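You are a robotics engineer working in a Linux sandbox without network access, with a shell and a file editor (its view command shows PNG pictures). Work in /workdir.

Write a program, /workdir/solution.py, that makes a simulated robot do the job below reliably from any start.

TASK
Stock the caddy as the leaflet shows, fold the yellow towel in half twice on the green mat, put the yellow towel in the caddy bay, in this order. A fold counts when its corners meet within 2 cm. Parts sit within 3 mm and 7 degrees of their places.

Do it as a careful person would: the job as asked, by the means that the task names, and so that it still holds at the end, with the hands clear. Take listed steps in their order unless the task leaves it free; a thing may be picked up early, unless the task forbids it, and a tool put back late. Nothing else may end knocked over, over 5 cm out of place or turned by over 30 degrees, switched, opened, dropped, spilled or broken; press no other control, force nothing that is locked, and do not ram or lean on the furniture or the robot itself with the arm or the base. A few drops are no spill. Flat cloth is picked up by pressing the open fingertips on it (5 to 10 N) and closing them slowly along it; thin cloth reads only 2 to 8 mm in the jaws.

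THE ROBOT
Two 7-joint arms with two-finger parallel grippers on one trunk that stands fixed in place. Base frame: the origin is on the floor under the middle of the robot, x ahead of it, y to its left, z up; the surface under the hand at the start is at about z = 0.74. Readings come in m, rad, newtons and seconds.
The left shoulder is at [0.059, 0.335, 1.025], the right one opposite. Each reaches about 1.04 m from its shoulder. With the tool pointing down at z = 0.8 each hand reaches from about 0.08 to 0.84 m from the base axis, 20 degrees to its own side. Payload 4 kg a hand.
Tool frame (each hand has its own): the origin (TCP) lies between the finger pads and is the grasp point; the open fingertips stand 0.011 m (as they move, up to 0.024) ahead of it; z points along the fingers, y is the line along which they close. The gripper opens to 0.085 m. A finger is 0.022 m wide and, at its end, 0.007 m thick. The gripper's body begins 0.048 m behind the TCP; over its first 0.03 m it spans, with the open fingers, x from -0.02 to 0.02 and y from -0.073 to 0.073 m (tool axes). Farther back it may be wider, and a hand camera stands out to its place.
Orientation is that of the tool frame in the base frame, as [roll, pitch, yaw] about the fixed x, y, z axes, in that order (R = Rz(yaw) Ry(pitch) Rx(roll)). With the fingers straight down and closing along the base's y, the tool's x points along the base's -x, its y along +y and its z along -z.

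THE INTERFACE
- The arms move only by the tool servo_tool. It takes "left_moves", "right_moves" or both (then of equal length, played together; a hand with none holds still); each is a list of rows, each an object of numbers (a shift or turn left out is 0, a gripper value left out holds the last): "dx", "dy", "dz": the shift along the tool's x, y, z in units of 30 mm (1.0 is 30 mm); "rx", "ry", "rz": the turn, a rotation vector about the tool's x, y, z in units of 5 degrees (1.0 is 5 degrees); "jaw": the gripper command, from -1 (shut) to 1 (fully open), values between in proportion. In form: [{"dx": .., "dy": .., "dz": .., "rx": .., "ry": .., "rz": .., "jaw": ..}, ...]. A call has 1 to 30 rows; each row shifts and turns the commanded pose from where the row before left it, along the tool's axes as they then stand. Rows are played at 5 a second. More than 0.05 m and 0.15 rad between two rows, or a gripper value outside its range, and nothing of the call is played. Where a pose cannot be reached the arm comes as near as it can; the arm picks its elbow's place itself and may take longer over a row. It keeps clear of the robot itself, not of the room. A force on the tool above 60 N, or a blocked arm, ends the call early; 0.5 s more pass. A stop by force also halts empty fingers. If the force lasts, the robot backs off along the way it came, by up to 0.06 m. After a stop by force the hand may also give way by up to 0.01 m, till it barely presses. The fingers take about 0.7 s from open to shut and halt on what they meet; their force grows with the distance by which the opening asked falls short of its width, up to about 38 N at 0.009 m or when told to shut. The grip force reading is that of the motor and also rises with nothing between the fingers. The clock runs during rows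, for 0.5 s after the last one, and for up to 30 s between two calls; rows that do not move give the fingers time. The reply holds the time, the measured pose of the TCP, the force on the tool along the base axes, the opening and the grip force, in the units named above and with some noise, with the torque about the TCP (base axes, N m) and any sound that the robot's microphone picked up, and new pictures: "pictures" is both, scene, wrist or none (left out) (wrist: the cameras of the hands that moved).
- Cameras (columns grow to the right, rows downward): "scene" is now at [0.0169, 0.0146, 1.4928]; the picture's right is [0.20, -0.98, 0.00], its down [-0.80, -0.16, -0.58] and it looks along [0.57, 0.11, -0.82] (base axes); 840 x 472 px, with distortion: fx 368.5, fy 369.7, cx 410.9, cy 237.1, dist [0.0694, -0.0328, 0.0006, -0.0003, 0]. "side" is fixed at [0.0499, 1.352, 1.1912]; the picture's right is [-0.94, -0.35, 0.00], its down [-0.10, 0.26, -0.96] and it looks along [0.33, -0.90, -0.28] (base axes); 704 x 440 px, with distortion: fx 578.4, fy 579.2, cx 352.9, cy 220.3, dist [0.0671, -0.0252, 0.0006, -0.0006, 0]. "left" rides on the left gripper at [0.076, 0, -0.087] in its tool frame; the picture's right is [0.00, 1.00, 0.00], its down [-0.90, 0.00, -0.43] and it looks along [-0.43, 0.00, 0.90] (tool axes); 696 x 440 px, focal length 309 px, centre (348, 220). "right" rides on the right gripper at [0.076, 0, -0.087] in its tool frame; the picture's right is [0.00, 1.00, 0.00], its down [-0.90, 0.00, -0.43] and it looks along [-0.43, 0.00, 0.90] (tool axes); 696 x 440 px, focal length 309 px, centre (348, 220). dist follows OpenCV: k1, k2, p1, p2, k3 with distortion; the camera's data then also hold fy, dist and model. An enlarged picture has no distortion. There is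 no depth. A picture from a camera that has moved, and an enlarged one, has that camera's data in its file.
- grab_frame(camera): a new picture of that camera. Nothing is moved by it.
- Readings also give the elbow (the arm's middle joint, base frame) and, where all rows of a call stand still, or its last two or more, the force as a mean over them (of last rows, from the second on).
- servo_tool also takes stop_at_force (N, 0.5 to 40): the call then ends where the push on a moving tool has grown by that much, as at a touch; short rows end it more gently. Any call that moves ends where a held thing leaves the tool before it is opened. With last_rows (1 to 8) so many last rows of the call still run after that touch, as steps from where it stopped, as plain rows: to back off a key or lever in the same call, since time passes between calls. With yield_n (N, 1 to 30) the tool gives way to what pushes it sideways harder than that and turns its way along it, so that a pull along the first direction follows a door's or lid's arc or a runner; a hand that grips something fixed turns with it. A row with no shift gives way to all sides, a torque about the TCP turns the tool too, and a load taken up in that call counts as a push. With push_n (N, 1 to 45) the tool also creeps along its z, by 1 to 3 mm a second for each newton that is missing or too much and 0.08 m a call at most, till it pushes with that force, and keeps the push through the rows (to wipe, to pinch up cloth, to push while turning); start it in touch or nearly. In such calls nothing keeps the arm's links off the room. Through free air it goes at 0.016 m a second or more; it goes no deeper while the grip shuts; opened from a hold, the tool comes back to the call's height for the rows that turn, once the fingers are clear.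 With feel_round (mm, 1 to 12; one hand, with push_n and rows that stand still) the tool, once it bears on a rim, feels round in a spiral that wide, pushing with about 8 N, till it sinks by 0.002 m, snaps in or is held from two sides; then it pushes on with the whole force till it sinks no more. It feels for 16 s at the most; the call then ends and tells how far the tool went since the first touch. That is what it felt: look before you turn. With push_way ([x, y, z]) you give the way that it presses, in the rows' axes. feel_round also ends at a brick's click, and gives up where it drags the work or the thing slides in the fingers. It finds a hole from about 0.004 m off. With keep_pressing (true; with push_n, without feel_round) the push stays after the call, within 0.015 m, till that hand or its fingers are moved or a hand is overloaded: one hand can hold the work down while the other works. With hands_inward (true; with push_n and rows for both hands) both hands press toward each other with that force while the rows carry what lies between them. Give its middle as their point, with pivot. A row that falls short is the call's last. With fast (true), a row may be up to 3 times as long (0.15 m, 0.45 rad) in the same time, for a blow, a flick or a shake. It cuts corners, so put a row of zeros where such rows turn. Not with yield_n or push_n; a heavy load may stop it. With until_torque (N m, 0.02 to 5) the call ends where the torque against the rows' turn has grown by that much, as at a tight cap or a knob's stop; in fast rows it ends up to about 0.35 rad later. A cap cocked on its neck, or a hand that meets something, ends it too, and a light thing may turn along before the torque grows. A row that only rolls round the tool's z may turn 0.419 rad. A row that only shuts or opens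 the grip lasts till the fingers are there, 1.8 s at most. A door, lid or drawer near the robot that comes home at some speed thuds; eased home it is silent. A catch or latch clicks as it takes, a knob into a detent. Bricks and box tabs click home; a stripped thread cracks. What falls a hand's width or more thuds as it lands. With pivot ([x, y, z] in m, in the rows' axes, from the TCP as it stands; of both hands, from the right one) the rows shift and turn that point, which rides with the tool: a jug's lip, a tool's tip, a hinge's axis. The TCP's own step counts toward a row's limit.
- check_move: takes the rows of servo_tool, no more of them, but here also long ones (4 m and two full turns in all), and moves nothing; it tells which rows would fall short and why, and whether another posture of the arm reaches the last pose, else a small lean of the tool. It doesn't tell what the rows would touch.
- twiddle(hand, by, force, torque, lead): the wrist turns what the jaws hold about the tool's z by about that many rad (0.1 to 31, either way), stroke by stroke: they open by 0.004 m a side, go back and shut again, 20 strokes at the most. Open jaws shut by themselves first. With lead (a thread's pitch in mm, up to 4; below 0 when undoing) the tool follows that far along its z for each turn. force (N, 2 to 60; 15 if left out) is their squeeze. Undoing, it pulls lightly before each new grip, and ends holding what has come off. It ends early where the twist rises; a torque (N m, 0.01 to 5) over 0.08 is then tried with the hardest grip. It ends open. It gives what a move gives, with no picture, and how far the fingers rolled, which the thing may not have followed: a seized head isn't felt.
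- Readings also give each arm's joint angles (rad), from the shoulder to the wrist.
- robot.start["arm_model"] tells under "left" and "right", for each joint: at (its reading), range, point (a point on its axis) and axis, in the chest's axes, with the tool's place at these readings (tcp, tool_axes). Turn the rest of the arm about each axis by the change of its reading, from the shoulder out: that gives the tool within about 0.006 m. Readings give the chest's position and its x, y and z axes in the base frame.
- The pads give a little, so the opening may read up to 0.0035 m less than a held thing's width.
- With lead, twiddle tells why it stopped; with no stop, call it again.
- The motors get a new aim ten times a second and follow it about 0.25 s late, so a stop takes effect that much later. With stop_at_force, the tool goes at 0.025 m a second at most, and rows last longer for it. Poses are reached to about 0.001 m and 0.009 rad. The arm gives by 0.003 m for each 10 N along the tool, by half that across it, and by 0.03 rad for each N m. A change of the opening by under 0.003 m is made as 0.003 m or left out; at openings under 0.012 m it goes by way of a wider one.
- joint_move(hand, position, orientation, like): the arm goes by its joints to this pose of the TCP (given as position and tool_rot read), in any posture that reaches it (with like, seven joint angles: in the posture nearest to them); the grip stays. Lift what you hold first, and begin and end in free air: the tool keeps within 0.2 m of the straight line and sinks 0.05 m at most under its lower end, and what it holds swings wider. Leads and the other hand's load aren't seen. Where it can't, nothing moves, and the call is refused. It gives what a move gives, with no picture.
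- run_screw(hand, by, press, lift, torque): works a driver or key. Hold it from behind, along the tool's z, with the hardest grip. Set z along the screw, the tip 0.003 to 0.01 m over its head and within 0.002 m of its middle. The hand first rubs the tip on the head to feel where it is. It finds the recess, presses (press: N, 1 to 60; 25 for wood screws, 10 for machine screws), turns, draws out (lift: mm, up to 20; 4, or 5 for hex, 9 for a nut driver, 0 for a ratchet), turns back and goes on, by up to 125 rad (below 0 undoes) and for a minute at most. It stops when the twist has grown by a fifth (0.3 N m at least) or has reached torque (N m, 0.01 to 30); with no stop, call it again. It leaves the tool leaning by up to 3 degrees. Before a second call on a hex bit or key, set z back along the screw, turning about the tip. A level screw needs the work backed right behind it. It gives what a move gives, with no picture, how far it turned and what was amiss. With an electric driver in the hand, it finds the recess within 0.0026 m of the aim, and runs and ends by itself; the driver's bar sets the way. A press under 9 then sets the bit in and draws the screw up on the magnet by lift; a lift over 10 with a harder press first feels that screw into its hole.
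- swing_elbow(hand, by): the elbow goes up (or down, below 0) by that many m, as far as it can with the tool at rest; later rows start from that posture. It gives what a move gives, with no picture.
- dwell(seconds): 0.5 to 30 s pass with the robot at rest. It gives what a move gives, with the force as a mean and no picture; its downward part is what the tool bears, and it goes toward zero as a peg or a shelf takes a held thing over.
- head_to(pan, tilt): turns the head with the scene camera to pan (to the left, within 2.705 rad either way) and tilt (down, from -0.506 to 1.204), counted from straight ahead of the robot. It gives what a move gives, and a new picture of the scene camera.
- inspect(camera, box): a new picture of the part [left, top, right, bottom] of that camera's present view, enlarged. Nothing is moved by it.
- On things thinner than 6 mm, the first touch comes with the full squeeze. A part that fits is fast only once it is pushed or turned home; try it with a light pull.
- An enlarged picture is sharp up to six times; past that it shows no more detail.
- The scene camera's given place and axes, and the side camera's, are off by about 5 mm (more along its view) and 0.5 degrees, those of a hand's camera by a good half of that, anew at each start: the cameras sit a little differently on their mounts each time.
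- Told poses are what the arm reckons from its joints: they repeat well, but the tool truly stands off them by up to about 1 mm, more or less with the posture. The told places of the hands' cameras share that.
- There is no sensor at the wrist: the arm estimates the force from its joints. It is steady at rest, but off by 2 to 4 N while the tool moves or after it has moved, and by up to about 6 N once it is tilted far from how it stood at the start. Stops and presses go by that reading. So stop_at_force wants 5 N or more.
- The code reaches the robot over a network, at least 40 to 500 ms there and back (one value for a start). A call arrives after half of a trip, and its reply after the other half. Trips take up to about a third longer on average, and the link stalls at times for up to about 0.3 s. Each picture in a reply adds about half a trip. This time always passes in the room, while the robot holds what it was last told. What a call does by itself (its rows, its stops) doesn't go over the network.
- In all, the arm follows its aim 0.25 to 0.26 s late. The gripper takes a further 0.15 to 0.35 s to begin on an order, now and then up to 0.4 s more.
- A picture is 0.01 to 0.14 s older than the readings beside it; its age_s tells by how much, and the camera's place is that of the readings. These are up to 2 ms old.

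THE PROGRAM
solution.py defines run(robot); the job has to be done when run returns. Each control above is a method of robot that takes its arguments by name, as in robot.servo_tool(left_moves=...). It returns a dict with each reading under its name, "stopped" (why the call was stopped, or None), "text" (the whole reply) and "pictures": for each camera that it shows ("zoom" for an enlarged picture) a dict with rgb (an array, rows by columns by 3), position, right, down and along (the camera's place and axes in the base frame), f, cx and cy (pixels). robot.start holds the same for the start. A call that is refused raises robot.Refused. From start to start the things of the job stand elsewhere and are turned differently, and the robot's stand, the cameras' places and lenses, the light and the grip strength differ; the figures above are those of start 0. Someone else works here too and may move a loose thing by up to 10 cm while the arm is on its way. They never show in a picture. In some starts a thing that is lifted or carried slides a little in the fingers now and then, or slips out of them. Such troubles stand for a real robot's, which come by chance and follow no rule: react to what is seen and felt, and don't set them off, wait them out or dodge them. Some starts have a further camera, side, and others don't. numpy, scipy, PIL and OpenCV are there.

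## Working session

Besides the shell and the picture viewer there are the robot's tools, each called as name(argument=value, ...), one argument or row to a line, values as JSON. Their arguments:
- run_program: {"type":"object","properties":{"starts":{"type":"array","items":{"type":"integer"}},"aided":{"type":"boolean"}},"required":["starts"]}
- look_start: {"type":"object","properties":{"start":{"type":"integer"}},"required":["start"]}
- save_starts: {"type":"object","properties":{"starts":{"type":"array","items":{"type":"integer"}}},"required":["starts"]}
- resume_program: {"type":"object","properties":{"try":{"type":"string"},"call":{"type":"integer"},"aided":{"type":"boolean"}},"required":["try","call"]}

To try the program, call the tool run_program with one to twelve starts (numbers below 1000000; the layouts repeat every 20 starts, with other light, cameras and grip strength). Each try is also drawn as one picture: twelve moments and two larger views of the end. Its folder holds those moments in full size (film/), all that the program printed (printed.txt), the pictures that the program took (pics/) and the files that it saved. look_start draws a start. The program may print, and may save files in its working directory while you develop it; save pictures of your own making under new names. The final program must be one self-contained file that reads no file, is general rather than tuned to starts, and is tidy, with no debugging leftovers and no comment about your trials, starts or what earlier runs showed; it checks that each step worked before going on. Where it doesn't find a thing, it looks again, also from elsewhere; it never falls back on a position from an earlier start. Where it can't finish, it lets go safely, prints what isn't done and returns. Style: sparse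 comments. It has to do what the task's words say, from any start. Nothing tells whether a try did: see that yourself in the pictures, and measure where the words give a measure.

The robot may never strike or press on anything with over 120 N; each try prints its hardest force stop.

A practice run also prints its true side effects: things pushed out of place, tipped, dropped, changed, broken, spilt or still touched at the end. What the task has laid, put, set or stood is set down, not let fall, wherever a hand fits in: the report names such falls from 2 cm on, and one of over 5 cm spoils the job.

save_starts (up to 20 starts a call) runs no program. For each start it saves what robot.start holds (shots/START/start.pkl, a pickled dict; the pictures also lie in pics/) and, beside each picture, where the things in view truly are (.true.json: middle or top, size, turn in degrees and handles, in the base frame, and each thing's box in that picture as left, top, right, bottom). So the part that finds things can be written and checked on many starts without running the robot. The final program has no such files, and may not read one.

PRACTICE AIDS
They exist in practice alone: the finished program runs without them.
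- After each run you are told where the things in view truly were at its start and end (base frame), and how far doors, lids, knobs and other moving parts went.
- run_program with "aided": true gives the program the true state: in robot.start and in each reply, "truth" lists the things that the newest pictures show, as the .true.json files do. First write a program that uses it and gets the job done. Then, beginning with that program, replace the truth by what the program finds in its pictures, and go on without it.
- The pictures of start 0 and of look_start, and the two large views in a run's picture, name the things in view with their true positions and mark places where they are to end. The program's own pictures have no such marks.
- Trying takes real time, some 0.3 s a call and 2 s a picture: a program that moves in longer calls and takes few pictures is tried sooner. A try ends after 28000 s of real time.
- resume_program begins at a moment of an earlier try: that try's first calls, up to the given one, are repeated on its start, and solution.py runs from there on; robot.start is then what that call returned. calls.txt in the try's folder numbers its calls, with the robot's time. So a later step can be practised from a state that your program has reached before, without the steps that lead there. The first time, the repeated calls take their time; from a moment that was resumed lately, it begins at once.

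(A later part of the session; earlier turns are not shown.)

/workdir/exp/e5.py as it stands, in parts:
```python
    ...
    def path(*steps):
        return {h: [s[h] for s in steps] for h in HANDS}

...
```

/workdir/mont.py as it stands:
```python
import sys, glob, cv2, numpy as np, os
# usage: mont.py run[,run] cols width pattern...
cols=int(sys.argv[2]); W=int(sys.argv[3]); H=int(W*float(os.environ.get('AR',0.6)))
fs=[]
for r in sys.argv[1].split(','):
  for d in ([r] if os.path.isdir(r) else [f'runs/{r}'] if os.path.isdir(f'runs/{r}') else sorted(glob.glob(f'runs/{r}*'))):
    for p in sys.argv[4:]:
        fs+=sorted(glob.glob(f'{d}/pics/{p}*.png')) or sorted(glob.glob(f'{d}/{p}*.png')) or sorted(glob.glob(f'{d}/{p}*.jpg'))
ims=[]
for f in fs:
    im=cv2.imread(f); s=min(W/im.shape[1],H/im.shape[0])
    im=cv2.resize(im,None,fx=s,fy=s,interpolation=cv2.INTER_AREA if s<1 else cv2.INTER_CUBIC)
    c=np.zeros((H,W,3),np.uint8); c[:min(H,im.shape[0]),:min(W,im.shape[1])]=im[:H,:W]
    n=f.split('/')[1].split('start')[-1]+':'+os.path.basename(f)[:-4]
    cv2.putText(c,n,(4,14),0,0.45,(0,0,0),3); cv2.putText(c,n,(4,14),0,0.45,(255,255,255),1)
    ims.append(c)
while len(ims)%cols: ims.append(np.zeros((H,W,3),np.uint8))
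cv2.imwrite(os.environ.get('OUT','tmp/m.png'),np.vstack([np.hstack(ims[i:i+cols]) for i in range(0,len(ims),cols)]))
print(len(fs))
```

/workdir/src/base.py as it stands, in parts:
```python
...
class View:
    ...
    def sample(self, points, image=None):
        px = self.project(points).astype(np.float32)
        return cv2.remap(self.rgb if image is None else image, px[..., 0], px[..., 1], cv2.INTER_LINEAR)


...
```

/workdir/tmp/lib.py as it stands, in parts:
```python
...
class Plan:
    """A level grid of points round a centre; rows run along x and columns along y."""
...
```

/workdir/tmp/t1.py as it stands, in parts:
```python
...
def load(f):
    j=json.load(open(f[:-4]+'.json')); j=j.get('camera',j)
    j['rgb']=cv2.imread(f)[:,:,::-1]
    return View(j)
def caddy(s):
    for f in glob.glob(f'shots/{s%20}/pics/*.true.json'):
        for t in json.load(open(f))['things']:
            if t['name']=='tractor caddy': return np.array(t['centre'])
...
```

run_program(
  starts=[0,1,2,3,4,5,6,7,8,9,10,11],
  aided=true,
)

```text
start 0: the program ran to its end; ended at 137 s after 41 calls; force stops 0; side effects: none; picture: runs/010_start0/film.png
truly, at the start (base frame, m): mix oil bottle middle [0.643, -0.261, 0.789], turned -168.0 degrees; mix oil bottle middle [0.756, -0.239, 0.789], turned 22.0 degrees; fuel stabilizer bottle middle [0.402, -0.228, 0.796], turned 96.0 degrees; grease jar middle [0.553, -0.246, 0.769], turned -61.0 degrees; plug socket middle [0.409, -0.165, 0.771], turned -177.0 degrees; long spark plug middle [0.46, -0.182, 0.787], turned 0.0 degrees; long spark plug middle [0.46, -0.23, 0.787], turned 0.0 degrees; tire gauge middle [0.46, -0.278, 0.808], turned 0.0 degrees; yellow towel middle [0.635, 0.331, 0.764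], its own corners [[0.618, 0.339, 0.743], [0.616, 0.234, 0.75], [0.602, 0.24, 0.759], [0.692, 0.39, 0.743]], 24% lying open; green mat top [0.6, 0.335, 0.742], turned -90.0 degrees; caddy bay top [0.519, -0.01, 0.744], turned -90.0 degrees; tractor caddy middle [0.575, -0.01, 0.757], turned -90.0 degrees
truly, at the end (base frame, m): mix oil bottle middle [0.643, -0.261, 0.789], turned -168.0 degrees; mix oil bottle middle [0.756, -0.239, 0.789], turned 22.0 degrees; fuel stabilizer bottle middle [0.402, -0.228, 0.796], turned 96.0 degrees; grease jar middle [0.553, -0.246, 0.769], turned -61.0 degrees; plug socket middle [0.409, -0.165, 0.771], turned -177.0 degrees; long spark plug middle [0.46, -0.182, 0.787], turned 0.0 degrees; long spark plug middle [0.46, -0.23, 0.787], turned 0.0 degrees; tire gauge middle [0.46, -0.278, 0.808], turned 0.0 degrees; yellow towel middle [0.668, 0.351, 0.753], its own corners [[0.559, 0.271, 0.743], [0.702, 0.176, 0.751], [0.629, 0.45, 0.747], [0.584, 0.482, 0.748]], 45% lying open; green mat top [0.6, 0.335, 0.742], turned -90.0 degrees; caddy bay top [0.519, -0.01, 0.744], turned -90.0 degrees; tractor caddy middle [0.575, -0.01, 0.757], turned -90.0 degrees

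start 1: the program ran to its end; ended at 137 s after 41 calls; force stops 0; side effects: none; picture: runs/010_start1/film.png
truly, at the start (base frame, m): mix oil bottle middle [0.461, -0.372, 0.789], turned 104.0 degrees; mix oil bottle middle [0.66, -0.434, 0.789], turned -148.0 degrees; fuel stabilizer bottle middle [0.813, -0.373, 0.796], turned 88.0 degrees; grease jar middle [0.526, -0.448, 0.769], turned 173.0 degrees; plug socket middle [0.464, -0.263, 0.771], turned 51.0 degrees; long spark plug middle [0.51, -0.282, 0.787], turned 0.0 degrees; long spark plug middle [0.51, -0.33, 0.787], turned 0.0 degrees; tire gauge middle [0.51, -0.378, 0.808], turned 0.0 degrees; yellow towel middle [0.638, 0.208, 0.764], its own corners [[0.62, 0.221, 0.743], [0.601, 0.114, 0.764], [0.568, 0.138, 0.773], [0.711, 0.263, 0.743]], 24% lying open; green mat top [0.65, 0.235, 0.742], turned -90.0 degrees; caddy bay top [0.569, -0.11, 0.744], turned -90.0 degrees; tractor caddy middle [0.625, -0.11, 0.757], turned -90.0 degrees
truly, at the end (base frame, m): mix oil bottle middle [0.461, -0.372, 0.789], turned 104.0 degrees; mix oil bottle middle [0.66, -0.434, 0.789], turned -148.0 degrees; fuel stabilizer bottle middle [0.813, -0.373, 0.796], turned 88.0 degrees; grease jar middle [0.526, -0.448, 0.769], turned 173.0 degrees; plug socket middle [0.464, -0.263, 0.771], turned 51.0 degrees; long spark plug middle [0.51, -0.282, 0.787], turned 0.0 degrees; long spark plug middle [0.51, -0.33, 0.787], turned 0.0 degrees; tire gauge middle [0.51, -0.378, 0.808], turned 0.0 degrees; yellow towel middle [0.579, 0.125, 0.757], its own corners [[0.78, 0.088, 0.743], [0.522, 0.058, 0.743], [0.559, 0.195, 0.758], [0.468, 0.074, 0.743]], 30% lying open; green mat top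 [0.65, 0.235, 0.742], turned -90.0 degrees; caddy bay top [0.569, -0.11, 0.744], turned -90.0 degrees; tractor caddy middle [0.625, -0.11, 0.757], turned -90.0 degrees

start 2: the program ran to its end; ended at 136 s after 46 calls; force stops 0; side effects: none; picture: runs/010_start2/film.png
truly, at the start (base frame, m): mix oil bottle middle [0.653, -0.395, 0.789], turned 4.0 degrees; mix oil bottle middle [0.807, -0.191, 0.789], turned 58.0 degrees; fuel stabilizer bottle middle [0.624, -0.325, 0.796], turned 168.0 degrees; grease jar middle [0.693, -0.293, 0.769], turned 135.0 degrees; plug socket middle [0.507, -0.323, 0.771], turned -20.0 degrees; long spark plug middle [0.46, -0.282, 0.787], turned 0.0 degrees; long spark plug middle [0.46, -0.33, 0.787], turned 0.0 degrees; tire gauge middle [0.46, -0.378, 0.808], turned 0.0 degrees; yellow towel middle [0.576, 0.245, 0.768], its own corners [[0.554, 0.264, 0.743], [0.529, 0.163, 0.757], [0.51, 0.177, 0.762], [0.645, 0.297, 0.743]], 19% lying open; caddy bay top [0.519, -0.11, 0.744], turned -90.0 degrees; tractor caddy middle [0.575, -0.11, 0.757], turned -90.0 degrees
truly, at the end (base frame, m): mix oil bottle middle [0.653, -0.395, 0.789], turned 4.0 degrees; mix oil bottle middle [0.807, -0.191, 0.789], turned 58.0 degrees; fuel stabilizer bottle middle [0.624, -0.325, 0.796], turned 168.0 degrees; grease jar middle [0.693, -0.293, 0.769], turned 135.0 degrees; plug socket middle [0.507, -0.323, 0.771], turned -20.0 degrees; long spark plug middle [0.46, -0.282, 0.787], turned 0.0 degrees; long spark plug middle [0.46, -0.33, 0.787], turned 0.0 degrees; tire gauge middle [0.46, -0.378, 0.808], turned 0.0 degrees; yellow towel middle [0.613, 0.21, 0.747], its own corners [[0.708, 0.344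, 0.745], [0.752, 0.086, 0.761], [0.471, 0.085, 0.743], [0.489, 0.323, 0.76]], 80% lying open; green mat top [0.6, 0.235, 0.742], turned -90.0 degrees; caddy bay top [0.519, -0.11, 0.744], turned -90.0 degrees; tractor caddy middle [0.575, -0.11, 0.757], turned -90.0 degrees

start 3: the program ran to its end; ended at 142 s after 46 calls; force stops 0; side effects: none; picture: runs/010_start3/film.png
truly, at the start (base frame, m): mix oil bottle middle [0.481, -0.371, 0.789], turned 1.0 degrees; mix oil bottle middle [0.593, -0.341, 0.789], turned -35.0 degrees; fuel stabilizer bottle middle [0.368, -0.379, 0.796], turned -148.0 degrees; grease jar middle [0.669, -0.241, 0.769], turned -125.0 degrees; plug socket middle [0.524, -0.264, 0.771], turned 54.0 degrees; long spark plug middle [0.36, -0.232, 0.787], turned 0.0 degrees; long spark plug middle [0.36, -0.28, 0.787], turned 0.0 degrees; tire gauge middle [0.36, -0.328, 0.808], turned 0.0 degrees; yellow towel middle [0.514, 0.246, 0.762], its own corners [[0.49, 0.266, 0.743], [0.498, 0.161, 0.782], [0.457, 0.155, 0.785], [0.597, 0.281, 0.743]], 25% lying open; green mat top [0.5, 0.285, 0.742], turned -90.0 degrees; caddy bay top [0.419, -0.06, 0.744], turned -90.0 degrees; tractor caddy middle [0.475, -0.06, 0.757], turned -90.0 degrees
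truly, at the end (base frame, m): mix oil bottle middle [0.481, -0.371, 0.789], turned 1.0 degrees; mix oil bottle middle [0.593, -0.341, 0.789], turned -35.0 degrees; fuel stabilizer bottle middle [0.368, -0.379, 0.796], turned -148.0 degrees; grease jar middle [0.669, -0.241, 0.769], turned -125.0 degrees; plug socket middle [0.524, -0.264, 0.771], turned 54.0 degrees; long spark plug middle [0.36, -0.232, 0.787], turned 0.0 degrees; long spark plug middle [0.36, -0.28, 0.787], turned 0.0 degrees; tire gauge middle [0.36, -0.328, 0.808], turned 0.0 degrees; yellow towel middle [0.541, 0.286, 0.752], its own corners [[0.447, 0.379, 0.743], [0.419, 0.153, 0.743], [0.604, 0.186, 0.744], [0.609, 0.344, 0.743]], 53% lying open; green mat top [0.5, 0.285, 0.742], turned -90.0 degrees; caddy bay top [0.419, -0.06, 0.744], turned -90.0 degrees; tractor caddy middle [0.475, -0.06, 0.757], turned -90.0 degrees; leaflet middle [0.847, -0.141, 0.873], turned -88.0 degrees

start 4: the program ran to its end; ended at 125 s after 41 calls; force stops 0; side effects: none; picture: runs/010_start4/film.png
truly, at the start (base frame, m): mix oil bottle middle [0.617, -0.389, 0.789], turned 90.0 degrees; mix oil bottle middle [0.659, -0.239, 0.789], turned -87.0 degrees; fuel stabilizer bottle middle [0.513, -0.258, 0.796], turned -172.0 degrees; grease jar middle [0.514, -0.319, 0.769], turned -75.0 degrees; plug socket middle [0.605, -0.235, 0.771], turned 163.0 degrees; long spark plug middle [0.41, -0.232, 0.787], turned 0.0 degrees; long spark plug middle [0.41, -0.28, 0.787], turned 0.0 degrees; tire gauge middle [0.41, -0.328, 0.808], turned 0.0 degrees; yellow towel middle [0.576, 0.344, 0.768], its own corners [[0.552, 0.361, 0.743], [0.539, 0.26, 0.747], [0.533, 0.268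, 0.769], [0.636, 0.412, 0.743]], 20% lying open; green mat top [0.55, 0.285, 0.742], turned -90.0 degrees; caddy bay top [0.469, -0.06, 0.744], turned -90.0 degrees; tractor caddy middle [0.525, -0.06, 0.757], turned -90.0 degrees; leaflet middle [0.866, -0.181, 0.873], turned -94.0 degrees
truly, at the end (base frame, m): mix oil bottle middle [0.617, -0.389, 0.789], turned 90.0 degrees; mix oil bottle middle [0.659, -0.239, 0.789], turned -87.0 degrees; fuel stabilizer bottle middle [0.513, -0.258, 0.796], turned -172.0 degrees; grease jar middle [0.514, -0.319, 0.769], turned -75.0 degrees; plug socket middle [0.605, -0.235, 0.771], turned 163.0 degrees; long spark plug middle [0.41, -0.232, 0.787], turned 0.0 degrees; long spark plug middle [0.41, -0.28, 0.787], turned 0.0 degrees; tire gauge middle [0.41, -0.328, 0.808], turned 0.0 degrees; yellow towel middle [0.496, 0.184, 0.754], its own corners [[0.658, 0.16, 0.743], [0.476, 0.159, 0.743], [0.317, 0.193, 0.755], [0.442, 0.151, 0.743]], 39% lying open; green mat top [0.55, 0.285, 0.742], turned -90.0 degrees; caddy bay top [0.469, -0.06, 0.744], turned -90.0 degrees; tractor caddy middle [0.525, -0.06, 0.757], turned -90.0 degrees; leaflet middle [0.866, -0.181, 0.873], turned -94.0 degrees

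start 5: the program ran to its end; ended at 127 s after 41 calls; force stops 0; side effects: none; picture: runs/010_start5/film.png
truly, at the start (base frame, m): mix oil bottle middle [0.64, -0.379, 0.789], turned -80.0 degrees; mix oil bottle middle [0.653, -0.511, 0.789], turned 44.0 degrees; fuel stabilizer bottle middle [0.559, -0.399, 0.796], turned 6.0 degrees; grease jar middle [0.352, -0.54, 0.769], turned -150.0 degrees; plug socket middle [0.421, -0.457, 0.771], turned 124.0 degrees; long spark plug middle [0.36, -0.382, 0.787], turned 0.0 degrees; long spark plug middle [0.36, -0.43, 0.787], turned 0.0 degrees; tire gauge middle [0.36, -0.478, 0.808], turned 0.0 degrees; yellow towel middle [0.468, 0.172, 0.764], its own corners [[0.45, 0.198, 0.743], [0.419, 0.077, 0.778], [0.403, 0.109, 0.769], [0.565, 0.206, 0.743]], 26% lying open; green mat top [0.5, 0.135, 0.742], turned -90.0 degrees; caddy bay top [0.419, -0.21, 0.744], turned -90.0 degrees; tractor caddy middle [0.475, -0.21, 0.757], turned -90.0 degrees
truly, at the end (base frame, m): mix oil bottle middle [0.64, -0.379, 0.789], turned -80.0 degrees; mix oil bottle middle [0.653, -0.511, 0.789], turned 44.0 degrees; fuel stabilizer bottle middle [0.559, -0.399, 0.796], turned 6.0 degrees; grease jar middle [0.352, -0.54, 0.769], turned -150.0 degrees; plug socket middle [0.421, -0.457, 0.771], turned 124.0 degrees; long spark plug middle [0.36, -0.382, 0.787], turned 0.0 degrees; long spark plug middle [0.36, -0.43, 0.787], turned 0.0 degrees; tire gauge middle [0.36, -0.478, 0.808], turned 0.0 degrees; yellow towel middle [0.504, 0.226, 0.751], its own corners [[0.693, 0.281, 0.758], [0.559, 0.2, 0.743], [0.326, 0.252, 0.751], [0.565, 0.226, 0.744]], 38% lying open; green mat top [0.5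, 0.135, 0.742], turned -90.0 degrees; caddy bay top [0.419, -0.21, 0.744], turned -90.0 degrees; tractor caddy middle [0.475, -0.21, 0.757], turned -90.0 degrees; leaflet middle [0.844, -0.212, 0.873], turned -91.0 degrees

start 6: the program ran to its end; ended at 126 s after 40 calls; force stops 0; side effects: none; picture: runs/010_start6/film.png
truly, at the start (base frame, m): mix oil bottle middle [0.484, -0.225, 0.789], turned 4.0 degrees; mix oil bottle middle [0.43, -0.312, 0.789], turned -73.0 degrees; fuel stabilizer bottle middle [0.51, -0.312, 0.796], turned -76.0 degrees; grease jar middle [0.656, -0.226, 0.769], turned 61.0 degrees; plug socket middle [0.626, -0.304, 0.771], turned 137.0 degrees; long spark plug middle [0.36, -0.232, 0.787], turned 0.0 degrees; long spark plug middle [0.36, -0.28, 0.787], turned 0.0 degrees; tire gauge middle [0.36, -0.328, 0.808], turned 0.0 degrees; yellow towel middle [0.538, 0.258, 0.764], its own corners [[0.508, 0.277, 0.743], [0.517, 0.155, 0.777], [0.472, 0.218, 0.779], [0.624, 0.315, 0.743]], 24% lying open; green mat top [0.5, 0.285, 0.742], turned -90.0 degrees; caddy bay top [0.419, -0.06, 0.744], turned -90.0 degrees; tractor caddy middle [0.475, -0.06, 0.757], turned -90.0 degrees
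truly, at the end (base frame, m): mix oil bottle middle [0.484, -0.225, 0.789], turned 4.0 degrees; mix oil bottle middle [0.43, -0.312, 0.789], turned -73.0 degrees; fuel stabilizer bottle middle [0.51, -0.312, 0.796], turned -76.0 degrees; grease jar middle [0.656, -0.226, 0.769], turned 61.0 degrees; plug socket middle [0.626, -0.304, 0.771], turned 137.0 degrees; long spark plug middle [0.36, -0.232, 0.787], turned 0.0 degrees; long spark plug middle [0.36, -0.28, 0.787], turned 0.0 degrees; tire gauge middle [0.36, -0.328, 0.808], turned 0.0 degrees; yellow towel middle [0.468, 0.185, 0.756], its own corners [[0.545, 0.166, 0.743], [0.378, 0.163, 0.75], [0.508, 0.187, 0.743], [0.653, 0.196, 0.743]], 37% lying open; green mat top [0.5, 0.285, 0.742], turned -90.0 degrees; caddy bay top [0.419, -0.06, 0.744], turned -90.0 degrees; tractor caddy middle [0.475, -0.06, 0.757], turned -90.0 degrees; leaflet middle [0.829, -0.175, 0.873], turned -82.0 degrees

start 7: the program ran to its end; ended at 123 s after 41 calls; force stops 1, the hardest at 60 N; side effects: none; picture: runs/010_start7/film.png
truly, at the start (base frame, m): mix oil bottle middle [0.442, -0.335, 0.789], turned -63.0 degrees; mix oil bottle middle [0.577, -0.186, 0.789], turned -117.0 degrees; fuel stabilizer bottle middle [0.526, -0.339, 0.796], turned -91.0 degrees; grease jar middle [0.51, -0.231, 0.769], turned -170.0 degrees; plug socket middle [0.308, -0.17, 0.771], turned 0.0 degrees; long spark plug middle [0.36, -0.182, 0.787], turned 0.0 degrees; long spark plug middle [0.36, -0.23, 0.787], turned 0.0 degrees; tire gauge middle [0.36, -0.278, 0.808], turned 0.0 degrees; yellow towel middle [0.529, 0.277, 0.76], its own corners [[0.533, 0.291, 0.743], [0.453, 0.226, 0.746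], [0.455, 0.21, 0.757], [0.662, 0.313, 0.744]], 28% lying open; green mat top [0.5, 0.335, 0.742], turned -90.0 degrees; caddy bay top [0.419, -0.01, 0.744], turned -90.0 degrees; tractor caddy middle [0.475, -0.01, 0.757], turned -90.0 degrees; leaflet middle [0.828, -0.079, 0.873], turned -98.0 degrees
truly, at the end (base frame, m): mix oil bottle middle [0.442, -0.335, 0.789], turned -63.0 degrees; mix oil bottle middle [0.577, -0.186, 0.789], turned -117.0 degrees; fuel stabilizer bottle middle [0.526, -0.339, 0.796], turned -91.0 degrees; grease jar middle [0.51, -0.231, 0.769], turned -170.0 degrees; plug socket middle [0.308, -0.17, 0.771], turned 0.0 degrees; long spark plug middle [0.36, -0.182, 0.787], turned 0.0 degrees; long spark plug middle [0.36, -0.23, 0.787], turned 0.0 degrees; tire gauge middle [0.36, -0.278, 0.808], turned 0.0 degrees; yellow towel middle [0.526, 0.336, 0.749], its own corners [[0.392, 0.21, 0.743], [0.642, 0.215, 0.743], [0.62, 0.481, 0.748], [0.421, 0.396, 0.743]], 58% lying open; green mat top [0.5, 0.335, 0.742], turned -90.0 degrees; caddy bay top [0.419, -0.01, 0.744], turned -90.0 degrees; tractor caddy middle [0.475, -0.01, 0.757], turned -90.0 degrees; leaflet middle [0.828, -0.079, 0.873], turned -98.0 degrees

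start 8: the program ran to its end; ended at 119 s after 37 calls; force stops 0; side effects: none; picture: runs/010_start8/film.png
truly, at the start (base frame, m): mix oil bottle middle [0.571, -0.223, 0.789], turned -146.0 degrees; mix oil bottle middle [0.35, -0.217, 0.789], turned -45.0 degrees; fuel stabilizer bottle middle [0.486, -0.24, 0.796], turned 133.0 degrees; grease jar middle [0.667, -0.335, 0.769], turned 144.0 degrees; plug socket middle [0.485, -0.39, 0.771], turned 5.0 degrees; long spark plug middle [0.41, -0.232, 0.787], turned 0.0 degrees; long spark plug middle [0.41, -0.28, 0.787], turned 0.0 degrees; tire gauge middle [0.41, -0.328, 0.808], turned 0.0 degrees; yellow towel middle [0.613, 0.236, 0.763], its own corners [[0.589, 0.254, 0.743], [0.564, 0.139, 0.768], [0.552, 0.18, 0.773], [0.699, 0.285, 0.743]], 24% lying open; green mat top [0.55, 0.285, 0.742], turned -90.0 degrees; caddy bay top [0.469, -0.06, 0.744], turned -90.0 degrees; tractor caddy middle [0.525, -0.06, 0.757], turned -90.0 degrees
truly, at the end (base frame, m): mix oil bottle middle [0.571, -0.223, 0.789], turned -146.0 degrees; mix oil bottle middle [0.35, -0.217, 0.789], turned -45.0 degrees; fuel stabilizer bottle middle [0.486, -0.24, 0.796], turned 133.0 degrees; grease jar middle [0.667, -0.335, 0.769], turned 144.0 degrees; plug socket middle [0.485, -0.39, 0.771], turned 5.0 degrees; long spark plug middle [0.41, -0.232, 0.787], turned 0.0 degrees; long spark plug middle [0.41, -0.28, 0.787], turned 0.0 degrees; tire gauge middle [0.41, -0.328, 0.808], turned 0.0 degrees; yellow towel middle [0.438, 0.285, 0.749], its own corners [[0.477, 0.362, 0.746], [0.429, 0.436, 0.743], [0.617, 0.237, 0.746], [0.373, 0.096, 0.743]], 54% lying open; green mat top [0.55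, 0.285, 0.742], turned -90.0 degrees; caddy bay top [0.469, -0.06, 0.744], turned -90.0 degrees; tractor caddy middle [0.525, -0.06, 0.757], turned -90.0 degrees; leaflet middle [0.894, -0.124, 0.873], turned -91.0 degrees

start 9: the program ran to its end; ended at 118 s after 38 calls; force stops 0; side effects: none; picture: runs/010_start9/film.png
truly, at the start (base frame, m): mix oil bottle middle [0.531, -0.394, 0.789], turned 168.0 degrees; mix oil bottle middle [0.428, -0.384, 0.789], turned -172.0 degrees; fuel stabilizer bottle middle [0.61, -0.5, 0.796], turned 11.0 degrees; grease jar middle [0.677, -0.365, 0.769], turned -105.0 degrees; plug socket middle [0.35, -0.535, 0.771], turned -89.0 degrees; long spark plug middle [0.36, -0.382, 0.787], turned 0.0 degrees; long spark plug middle [0.36, -0.43, 0.787], turned 0.0 degrees; tire gauge middle [0.36, -0.478, 0.808], turned 0.0 degrees; yellow towel middle [0.54, 0.152, 0.762], its own corners [[0.523, 0.165, 0.743], [0.498, 0.055, 0.775], [0.495, 0.051, 0.782], [0.634, 0.211, 0.743]], 27% lying open; green mat top [0.5, 0.135, 0.742], turned -90.0 degrees; caddy bay top [0.419, -0.21, 0.744], turned -90.0 degrees; tractor caddy middle [0.475, -0.21, 0.757], turned -90.0 degrees
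truly, at the end (base frame, m): mix oil bottle middle [0.531, -0.394, 0.789], turned 168.0 degrees; mix oil bottle middle [0.428, -0.384, 0.789], turned -172.0 degrees; fuel stabilizer bottle middle [0.61, -0.5, 0.796], turned 11.0 degrees; grease jar middle [0.677, -0.365, 0.769], turned -105.0 degrees; plug socket middle [0.35, -0.535, 0.771], turned -89.0 degrees; long spark plug middle [0.36, -0.382, 0.787], turned 0.0 degrees; long spark plug middle [0.36, -0.43, 0.787], turned 0.0 degrees; tire gauge middle [0.36, -0.478, 0.808], turned 0.0 degrees; yellow towel middle [0.427, 0.213, 0.756], its own corners [[0.514, 0.187, 0.754], [0.406, 0.233, 0.743], [0.499, 0.219, 0.743], [0.504, 0.265, 0.743]], 24% lying open; green mat top [0.5, 0.135, 0.742], turned -90.0 degrees; caddy bay top [0.419, -0.21, 0.744], turned -90.0 degrees; tractor caddy middle [0.475, -0.21, 0.757], turned -90.0 degrees; leaflet middle [0.83, -0.299, 0.873], turned -93.0 degrees

start 10: the program ran to its end; ended at 126 s after 42 calls; force stops 0; side effects: none; picture: runs/010_start10/film.png
truly, at the start (base frame, m): mix oil bottle middle [0.46, -0.238, 0.789], turned -170.0 degrees; mix oil bottle middle [0.539, -0.357, 0.789], turned 48.0 degrees; fuel stabilizer bottle middle [0.474, -0.36, 0.796], turned -10.0 degrees; grease jar middle [0.371, -0.373, 0.769], turned 135.0 degrees; plug socket middle [0.271, -0.398, 0.771], turned -79.0 degrees; long spark plug middle [0.31, -0.232, 0.787], turned 0.0 degrees; long spark plug middle [0.31, -0.28, 0.787], turned 0.0 degrees; tire gauge middle [0.31, -0.328, 0.808], turned 0.0 degrees; yellow towel middle [0.5, 0.298, 0.766], its own corners [[0.487, 0.302, 0.743], [0.51, 0.2, 0.781], [0.452, 0.229, 0.75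], [0.556, 0.335, 0.743]], 20% lying open; green mat top [0.45, 0.285, 0.742], turned -90.0 degrees; caddy bay top [0.369, -0.06, 0.744], turned -90.0 degrees; tractor caddy middle [0.425, -0.06, 0.757], turned -90.0 degrees; leaflet middle [0.789, -0.165, 0.873], turned -93.0 degrees
truly, at the end (base frame, m): mix oil bottle middle [0.46, -0.238, 0.789], turned -170.0 degrees; mix oil bottle middle [0.539, -0.357, 0.789], turned 48.0 degrees; fuel stabilizer bottle middle [0.474, -0.36, 0.796], turned -10.0 degrees; grease jar middle [0.371, -0.373, 0.769], turned 135.0 degrees; plug socket middle [0.271, -0.398, 0.771], turned -79.0 degrees; long spark plug middle [0.31, -0.232, 0.787], turned 0.0 degrees; long spark plug middle [0.31, -0.28, 0.787], turned 0.0 degrees; tire gauge middle [0.31, -0.328, 0.808], turned 0.0 degrees; yellow towel middle [0.465, 0.284, 0.748], its own corners [[0.573, 0.401, 0.752], [0.317, 0.407, 0.743], [0.346, 0.122, 0.743], [0.568, 0.154, 0.743]], 75% lying open; green mat top [0.45, 0.285, 0.742], turned -90.0 degrees; caddy bay top [0.369, -0.06, 0.744], turned -90.0 degrees; tractor caddy middle [0.425, -0.06, 0.757], turned -90.0 degrees; leaflet middle [0.789, -0.165, 0.873], turned -93.0 degrees

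start 11: the program ran to its end; ended at 130 s after 42 calls; force stops 0; side effects: none; picture: runs/010_start11/film.png
truly, at the start (base frame, m): mix oil bottle middle [0.43, -0.413, 0.789], turned -91.0 degrees; mix oil bottle middle [0.627, -0.289, 0.789], turned 109.0 degrees; fuel stabilizer bottle middle [0.312, -0.324, 0.796], turned -90.0 degrees; grease jar middle [0.463, -0.35, 0.769], turned -178.0 degrees; plug socket middle [0.561, -0.346, 0.771], turned -46.0 degrees; long spark plug middle [0.36, -0.282, 0.787], turned 0.0 degrees; long spark plug middle [0.36, -0.33, 0.787], turned 0.0 degrees; tire gauge middle [0.36, -0.378, 0.808], turned 0.0 degrees; yellow towel middle [0.484, 0.249, 0.763], its own corners [[0.473, 0.273, 0.743], [0.4, 0.192, 0.754], [0.422, 0.182, 0.775], [0.602, 0.299, 0.743]], 26% lying open; green mat top [0.5, 0.235, 0.742], turned -90.0 degrees; caddy bay top [0.419, -0.11, 0.744], turned -90.0 degrees; leaflet middle [0.799, -0.227, 0.873], turned -92.0 degrees; tractor caddy middle [0.475, -0.11, 0.757], turned -90.0 degrees
truly, at the end (base frame, m): mix oil bottle middle [0.43, -0.413, 0.789], turned -91.0 degrees; mix oil bottle middle [0.627, -0.289, 0.789], turned 109.0 degrees; fuel stabilizer bottle middle [0.312, -0.324, 0.796], turned -90.0 degrees; grease jar middle [0.463, -0.35, 0.769], turned -178.0 degrees; plug socket middle [0.561, -0.346, 0.771], turned -46.0 degrees; long spark plug middle [0.36, -0.282, 0.787], turned 0.0 degrees; long spark plug middle [0.36, -0.33, 0.787], turned 0.0 degrees; tire gauge middle [0.36, -0.378, 0.808], turned 0.0 degrees; yellow towel middle [0.455, 0.243, 0.745], its own corners [[0.599, 0.402, 0.746], [0.616, 0.109, 0.751], [0.369, 0.099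, 0.745], [0.358, 0.374, 0.752]], 85% lying open; green mat top [0.5, 0.235, 0.742], turned -90.0 degrees; caddy bay top [0.419, -0.11, 0.744], turned -90.0 degrees; tractor caddy middle [0.475, -0.11, 0.757], turned -90.0 degrees; leaflet middle [0.799, -0.227, 0.873], turned -92.0 degrees
```

```bash
cd /workdir && AR=1 python3 mont.py 010_start0,010_start1,010_start2,010_start3,010_start4,010_start5,010_start6,010_start7,010_start8,010_start9,010_start10,010_start11 10 200 it?. ; python3 - <<'E'
import cv2,numpy as np
rows=[]
for s in range(12):
    r=[cv2.resize(cv2.imread(f'runs/010_start{s}/it{i}.jpg'),(200,200),interpolation=cv2.INTER_AREA) for i in range(5)]
    cv2.putText(r[0],str(s),(2,18),0,0.7,(255,255,255),2); rows.append(np.hstack(r))
cv2.imwrite('tmp/m.png',np.hstack([np.vstack(rows[:6]),np.vstack(rows[6:])]))
E
for s in 0 1 2 3 4 5 6 7 8 9 10 11; do echo "## $s"; awk '/^===/{printf "\n it%s %s:",$3,$6} /^lifted|^dragged/{f=1;next} f&&/^    (left|right)/{printf " w%s",$(NF-2);next} {f=0} /^taut/{printf " L%s b%s sw%s",$2,$4,$6} /out of reach/{printf " REACH"} /left the tool/{printf " LEFT"}' runs/010_start$s/log.txt; done | tr -d '\n' | sed 's/##/\n/g'
```

```text
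 0 it0 0.24: w0.0029 it1 0.49: w0.002 w0.002 L0.219 b-1 sw-0 it2 0.9: LEFT w0.0 w0.0023 L0.240 b1 sw-7 it3 0.3: w0.0029 w0.0032 L0.234 b-1 sw94 it4 0.45:
 1 it0 0.24: w0.0044 it1 0.22: w0.0048 w0.0024 L0.225 b1 sw44 it2 0.68: w0.0028 w0.0024 L0.238 b-1 sw36 it3 0.87: LEFT w0.0 w0.0024 L0.236 b-1 sw86 it4 0.3:
 2 it0 0.19: w0.0024 w0.0035 L0.253 b1 sw33 it1 0.41: w0.0029 w0.0019 L0.389 b1 sw-2 it2 0.48: w0.0024 w0.004 L0.231 b-1 sw43 it3 0.66: w0.0032 w0.0061 L0.229 b-1 sw-4 it4 0.8:
 3 it0 0.25: w0.0019 w0.0032 L0.213 b-1 sw33 it1 0.34: w0.0024 w0.0053 L0.206 b-1 sw-1 it2 0.36: w0.0024 w0.0019 L0.209 b1 sw45 it3 0.61: w0.0036 w0.004 L0.184 b-1 sw-94 it4 0.53:
 4 it0 0.2: w0.0061 it1 0.29: w0.0037 w0.0031 L0.291 b1 sw51 it2 0.43: w0.0031 w0.002 L0.260 b-1 sw-39 it3 0.73: LEFT w0.0 w0.0027 L0.220 b-1 sw92 it4 0.39:
 5 it0 0.26: w0.0064 it1 0.32: w0.0035 w0.0017 L0.190 b-1 sw-12 it2 0.71: w0.0043 w0.0023 L0.267 b-1 sw85 it3 0.69: LEFT LEFT w0.0023 w0.0 L0.215 b1 sw14 it4 0.38:
 6 it0 0.24: w0.006 w0.0024 L0.314 b-1 sw21 it1 0.43: w0.0024 w0.0032 L0.258 b1 sw-39 it2 0.63: REACH w0.0 w0.0 L0.211 b1 sw87 it3 0.64: LEFT w0.0 w0.0032 L0.209 b1 sw11 it4 0.37:
 7 it0 0.28: LEFT w0.0 w0.0023 L0.154 b-1 sw49 it1 0.36: w0.0032 w0.0021 L0.232 b-1 sw85 it2 0.58: w0.0039 w0.0023 L0.219 b-1 sw4 it3 0.6: w0.0032 w0.0032 L0.197 b-1 sw6 it4 0.58:
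 8 it0 0.24: w0.0072 it1 0.34: LEFT w0.0027 w0.0 L0.153 b1 sw45 it2 0.34: LEFT w0.0069 w0.0 L0.231 b1 sw-68 it3 0.37: w0.0036 w0.0024 L0.309 b1 sw-73 it4 0.54:
 9 it0 0.27: w0.0039 it1 0.38: w0.0023 w0.0016 L0.160 b1 sw-67 it2 0.56: w0.0021 w0.0023 L0.248 b-1 sw87 it3 0.96: LEFT w0.0013 w0.0 LEFT L0.240 b-1 sw95 it4 0.24:
 10 it0 0.2: w0.0036 w0.0032 L0.214 b-1 sw2 it1 0.38: w0.0059 w0.0029 L0.342 b-1 sw-4 it2 0.31: w0.0065 w0.002 L0.271 b-1 sw85 it3 0.81: w0.004 w0.0023 L0.262 b-1 sw94 it4 0.75:
 11 it0 0.26: w0.0032 w0.0052 L0.248 b1 sw51 it1 0.29: w0.0084 w0.0067 L0.272 b1 sw5 it2 0.39: w0.0041 w0.0023 L0.235 b-1 sw-40 it3 0.75: w0.0023 w0.0023 L0.240 b1 sw84 it4 0.85:Traceback (most recent call last):
  File "/workdir/mont.py", line 18, in <module>
    cv2.imwrite(os.environ.get('OUT','tmp/m.png'),np.vstack([np.hstack(ims[i:i+cols]) for i in range(0,len(ims),cols)]))
                                                  ~~~~~~~~~^^^^^^^^^^^^^^^^^^^^^^^^^^^^^^^^^^^^^^^^^^^^^^^^^^^^^^^^^^^^
    return _nx.concatenate(arrs, 0, dtype=dtype, casting=casting)
           ~~~~~~~~~~~~~~~^^^^^^^^^^^^^^^^^^^^^^^^^^^^^^^^^^^^^^^
ValueError: need at least one array to concatenate
```

View /workdir/tmp/m.png

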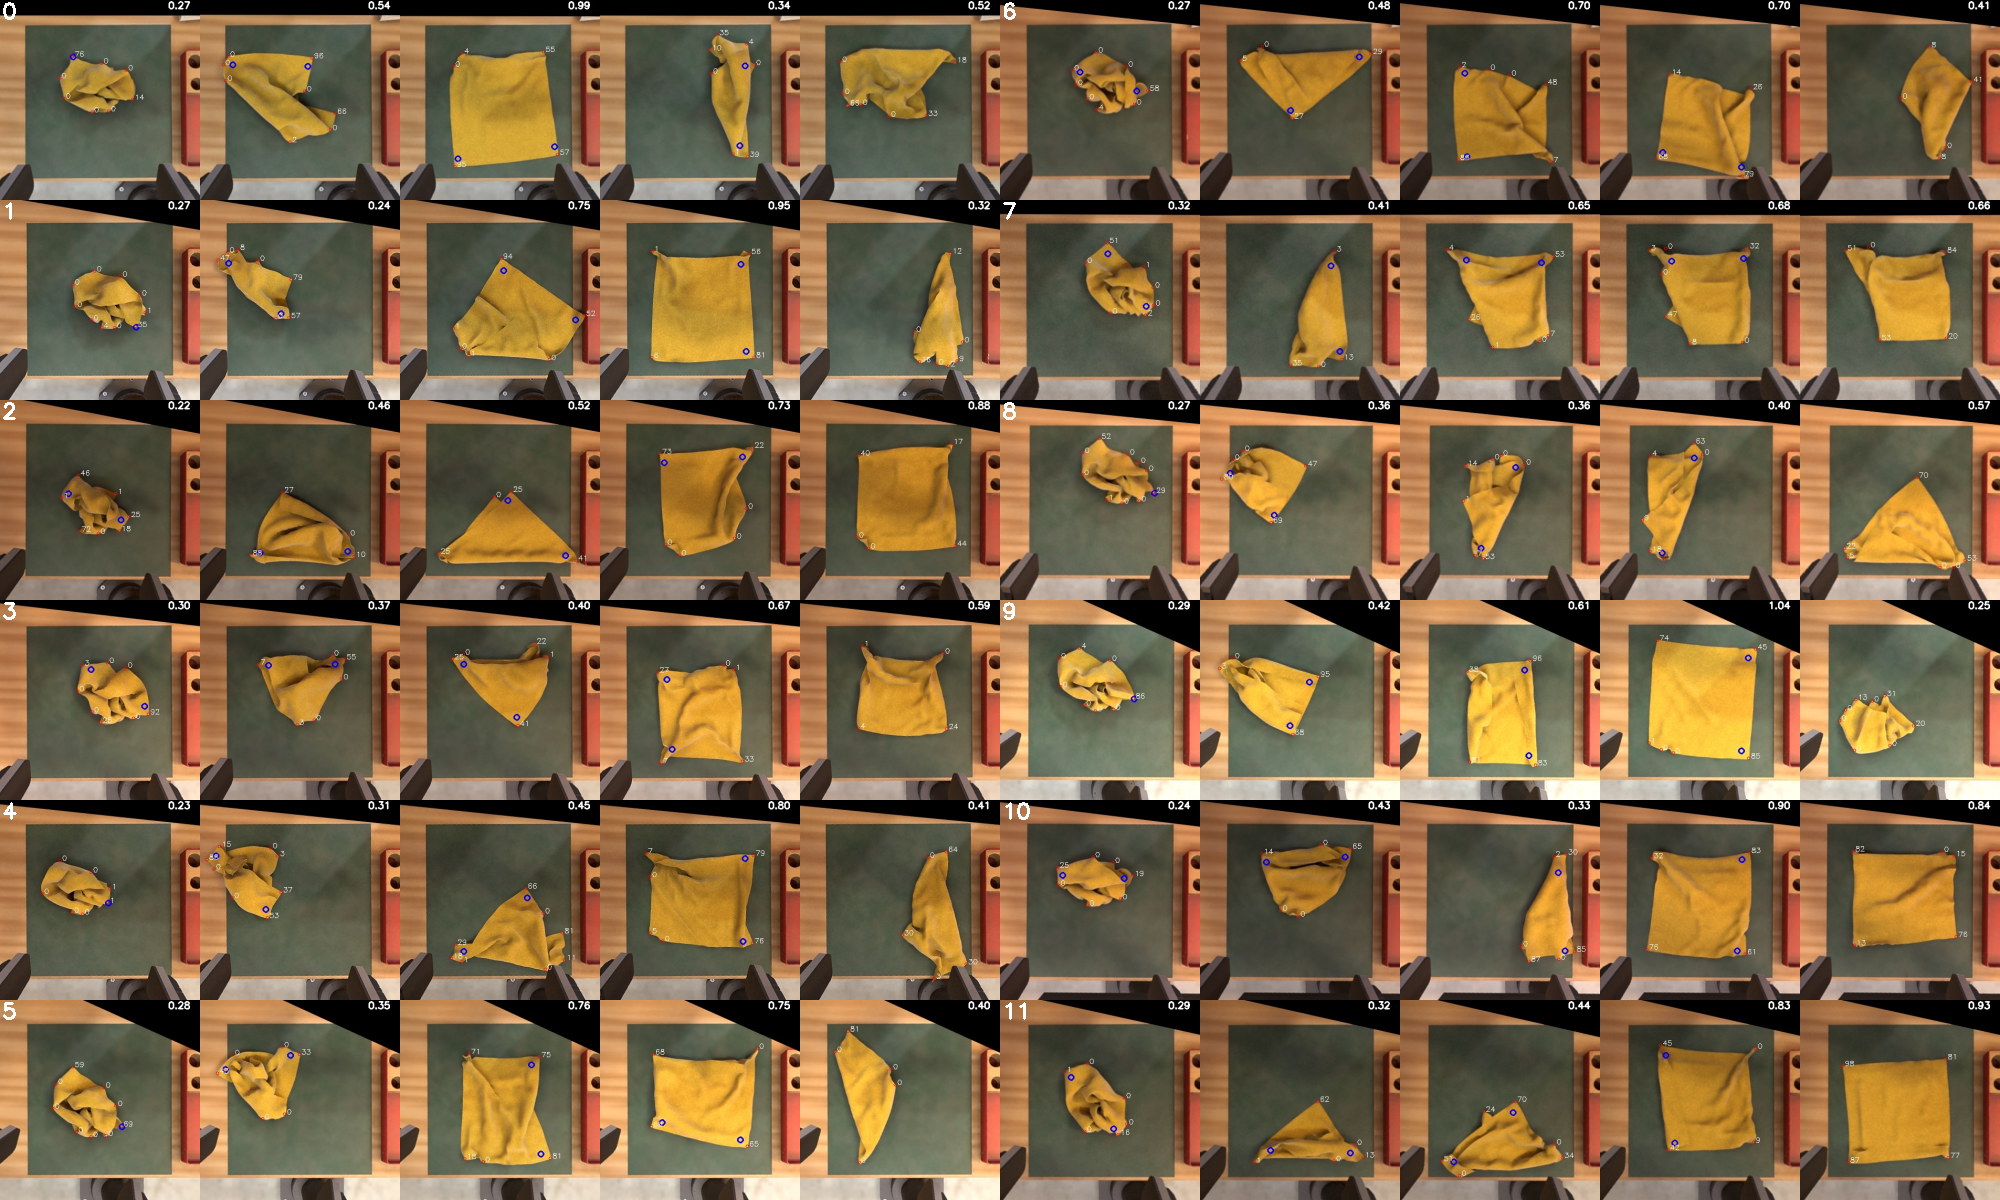

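```bash
cd /workdir && for p in "0 2" "1 3" "4 3" "9 3" "8 1" "6 2"; do set -- $p; echo "## $p"; awk -v it=$2 '/^===/{f=($3==it)} f' runs/010_start$1/log.txt | cut -c1-200 | sed '/^taut/,$d' | grep -v "stopped in row"; done; grep -h -B1 -A3 "60 N\|over" runs/010_start7/log.txt | cut -c1-250 | head
```

```text
## 0 2
=== it 2 area 0.99 0.9 [[413, 461, 743], [446, 166, 743], [729, 205, 743], [706, 422, 743]]
pinched t 80.1 
    left [451, 457, 768] yaw -83 lean 0 F [-5.0, -0.7, 7.8] w 0.0067 g 6.9
    right [484, 184, 767] yaw -83 lean 0 F [-7.0, -1.3, 8.3] w 0.0023 g 38.0
    towel [[447, 465, 744], [472, 174, 742], [729, 205, 743], [706, 422, 743]] 0.83 0.768
    left [454, 453, 827] yaw -83 lean 0 F [0.1, 0.1, -1.2] w 0.0 g 22.8
    right [485, 188, 824] yaw -83 lean 0 F [-0.1, -0.5, 1.0] w 0.0023 g 37.5
    towel [[428, 459, 743], [483, 179, 786], [730, 204, 743], [706, 422, 743]] 0.83 0.812
## 1 3
=== it 3 area 0.95 0.87 [[480, 79, 743], [478, 369, 743], [780, 370, 756], [789, 109, 743]]
pinched t 117.9 
    left [756, 125, 770] yaw 137 lean 12 F [1.0, -1.9, 7.4] w 0.0052 g 3.4
    right [508, 104, 767] yaw -132 lean 1 F [2.9, 0.0, 7.1] w 0.004 g 3.2
    towel [[490, 85, 743], [476, 356, 743], [790, 365, 747], [789, 110, 743]] 0.8 0.768
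    left [749, 124, 845] yaw 137 lean 12 F [0.7, -0.7, -0.1] w 0.0 g 18.6
    right [509, 105, 846] yaw -132 lean 0 F [2.1, 0.6, -1.0] w 0.0024 g 22.6
    towel [[491, 86, 821], [475, 337, 743], [789, 367, 745], [785, 109, 743]] 0.79 0.835
## 4 3
=== it 3 area 0.80 0.73 [[423, 129, 743], [651, 132, 743], [677, 436, 752], [460, 413, 743]]
pinched t 104.7 
    left [669, 172, 768] yaw 179 lean 0 F [-0.5, -3.2, 6.3] w 0.0068 g 11.9
    right [434, 182, 767] yaw 179 lean 0 F [2.1, -2.4, 5.4] w 0.0027 g 5.2
    towel [[428, 170, 742], [654, 138, 750], [679, 435, 756], [460, 413, 743]] 0.69 0.767
    left [663, 176, 848] yaw 179 lean 0 F [-0.8, 0.1, 1.8] w 0.0 g 32.1
    right [438, 181, 846] yaw 179 lean 0 F [0.0, 1.5, -0.1] w 0.0027 g 4.6
    towel [[431, 177, 810], [664, 135, 743], [679, 432, 756], [453, 409, 744]] 0.65 0.845
## 9 3
=== it 3 area 1.04 0.96 [[333, -3, 743], [381, 265, 743], [674, 261, 744], [649, -21, 743]]
pinched t 98.6 
    left [621, -4, 768] yaw 131 lean 0 F [-1.5, 2.3, 6.8] w 0.0016 g 22.6
    right [356, 18, 768] yaw -139 lean 0 F [2.2, -0.2, 6.2] w 0.0068 g 3.1
    towel [[342, -6, 743], [381, 265, 743], [676, 256, 744], [645, -26, 749]] 0.91 0.756
    left [614, -4, 868] yaw 131 lean 0 F [-1.6, -0.1, 0.3] w 0.0013 g 22.2
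    right [360, 18, 870] yaw -139 lean 0 F [0.0, 0.9, -0.4] w 0.0 g 12.8
    towel [[337, -14, 743], [383, 263, 743], [684, 222, 744], [636, -30, 840]] 0.91 0.846
## 8 1
=== it 1 area 0.36 0.34 [[590, 322, 744], [625, 484, 770], [611, 519, 744], [647, 269, 747]]
pinched t 36.9 
    left [642, 476, 772] yaw -131 lean 0 F [-4.7, 3.6, 7.4] w 0.0063 g 5.5
    right [516, 350, 769] yaw -131 lean 29 F [-3.4, 1.2, 7.6] w 0.0072 g 4.2
    towel [[581, 315, 745], [635, 465, 754], [611, 519, 745], [640, 270, 750]] 0.3 0.798
    left [639, 470, 869] yaw -131 lean 0 F [3.5, 0.0, -0.4] w 0.0027 g 26.8
    right [524, 350, 863] yaw -131 lean 30 F [1.2, -0.6, -1.0] w 0.0 g 14.1
    towel [[615, 327, 747], [631, 460, 853], [611, 519, 742], [643, 270, 747]] 0.31 0.874
## 6 2
=== it 2 area 0.70 0.63 [[537, 151, 748], [318, 140, 744], [355, 405, 743], [590, 404, 743]]
      > 77.5 right hand out of reach, approached as far as the arm can: row 20 (row 20: the arm would meet the other arm; short by 0.01 m and 0.0 rad)
pinched t 80.4 
    left [577, 374, 808] yaw 179 lean 0 F [0.6, 3.5, 0.1] w 0.0 g 15.6
    right [339, 360, 829] yaw -171 lean 34 F [-1.5, 0.1, 0.6] w 0.0 g 15.9
    towel [[537, 151, 748], [318, 140, 744], [355, 405, 743], [590, 404, 743]] 0.63 0.781
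lifted t 82.0 
    left [568, 374, 941] yaw 179 lean 0 F [-0.9, 2.1, -2.0] w 0.0 g 15.8
    right [347, 360, 936] yaw -171 lean 34 F [0.4, 0.1, -1.0] w 0.0 g 16.6
    towel [[537, 151, 748], [318, 140, 744], [355, 405, 743], [590, 404, 743]] 0.63 0.781
=== it 3 area 0.68 0.6 [[381, 211, 743], [651, 199, 743], [629, 471, 743], [453, 433, 744]]
      > 101.3 stops so far: 1, the hardest at 60 N
      > 101.3 stopped in row 11 (right hand): the force on the tool passed its limit at 60 N (the readings are from after the stop); the commanded pose is now the measured one
pinched t 101.3 stopped in row 11 (right hand): the force on the tool passed its limit
    left [620, 409, 770] yaw -133 lean 1 F [0.8, -0.1, 2.5] w 0.0053 g 3.5
    right [604, 197, 768] yaw -74 lean 46 F [2.1, 1.4, 2.6] w 0.0032 g 14.1
    towel [[382, 211, 743], [621, 200, 743], [639, 463, 749], [456, 434, 744]] 0.54 0.77
      > 103.9 stops so far: 1, the hardest at 60 N
lifted t 103.9 
    left [620, 402, 941] yaw -133 lean 0 F [-0.8, 0.4, -0.3] w 0.0032 g 37.8
```

```bash
cd /workdir && grep -n grab runs/010_start9/calls.txt runs/010_start0/calls.txt runs/010_start11/calls.txt runs/010_start1/calls.txt; sed -n 26,34p runs/010_start9/calls.txt
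python3 - <<'E'
import sys; sys.path.insert(0,'tmp')
from t1 import *
out=[]
for s,k in ((9,3),(0,2),(11,4)):
    fs=[f for f in sorted(glob.glob(f'runs/010_start{s}/pics/*_left.png')) if '000' not in f]
    v=load(fs[k]); mat=caddy(s)+[.025,.345,0]
    pl=Plan(mat,0.2,0.0006,0.744); out.append(v.sample(pl.points)[::-1,::-1,::-1])
cv2.imwrite('tmp/m.png',np.hstack(out))
E
```

```text
runs/010_start9/calls.txt:2:2 5.6 s grab_frame
runs/010_start9/calls.txt:9:9 27.6 s grab_frame
runs/010_start9/calls.txt:19:19 55.7 s grab_frame
runs/010_start9/calls.txt:29:29 85.9 s grab_frame
runs/010_start9/calls.txt:38:38 118.4 s grab_frame
runs/010_start0/calls.txt:2:2 6.2 s grab_frame
runs/010_start0/calls.txt:9:9 31.4 s grab_frame
runs/010_start0/calls.txt:20:20 66.8 s grab_frame
runs/010_start0/calls.txt:30:30 101.5 s grab_frame
runs/010_start0/calls.txt:41:41 136.3 s grab_frame
runs/010_start11/calls.txt:2:2 5.7 s grab_frame
runs/010_start11/calls.txt:12:12 38.1 s grab_frame
runs/010_start11/calls.txt:22:22 65.4 s grab_frame
runs/010_start11/calls.txt:32:32 99.4 s grab_frame
runs/010_start11/calls.txt:42:42 130.0 s grab_frame
runs/010_start1/calls.txt:2:2 6.2 s grab_frame
runs/010_start1/calls.txt:9:9 29.1 s grab_frame
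runs/010_start1/calls.txt:20:20 63.3 s grab_frame
runs/010_start1/calls.txt:31:31 100.6 s grab_frame
runs/010_start1/calls.txt:41:41 137.2 s grab_frame
26 78.0 s servo_tool
27 81.0 s servo_tool
28 85.8 s servo_tool
29 85.9 s grab_frame
30 90.5 s servo_tool
31 98.6 s servo_tool
32 100.1 s servo_tool
33 104.3 s servo_tool
34 105.5 s servo_tool
```

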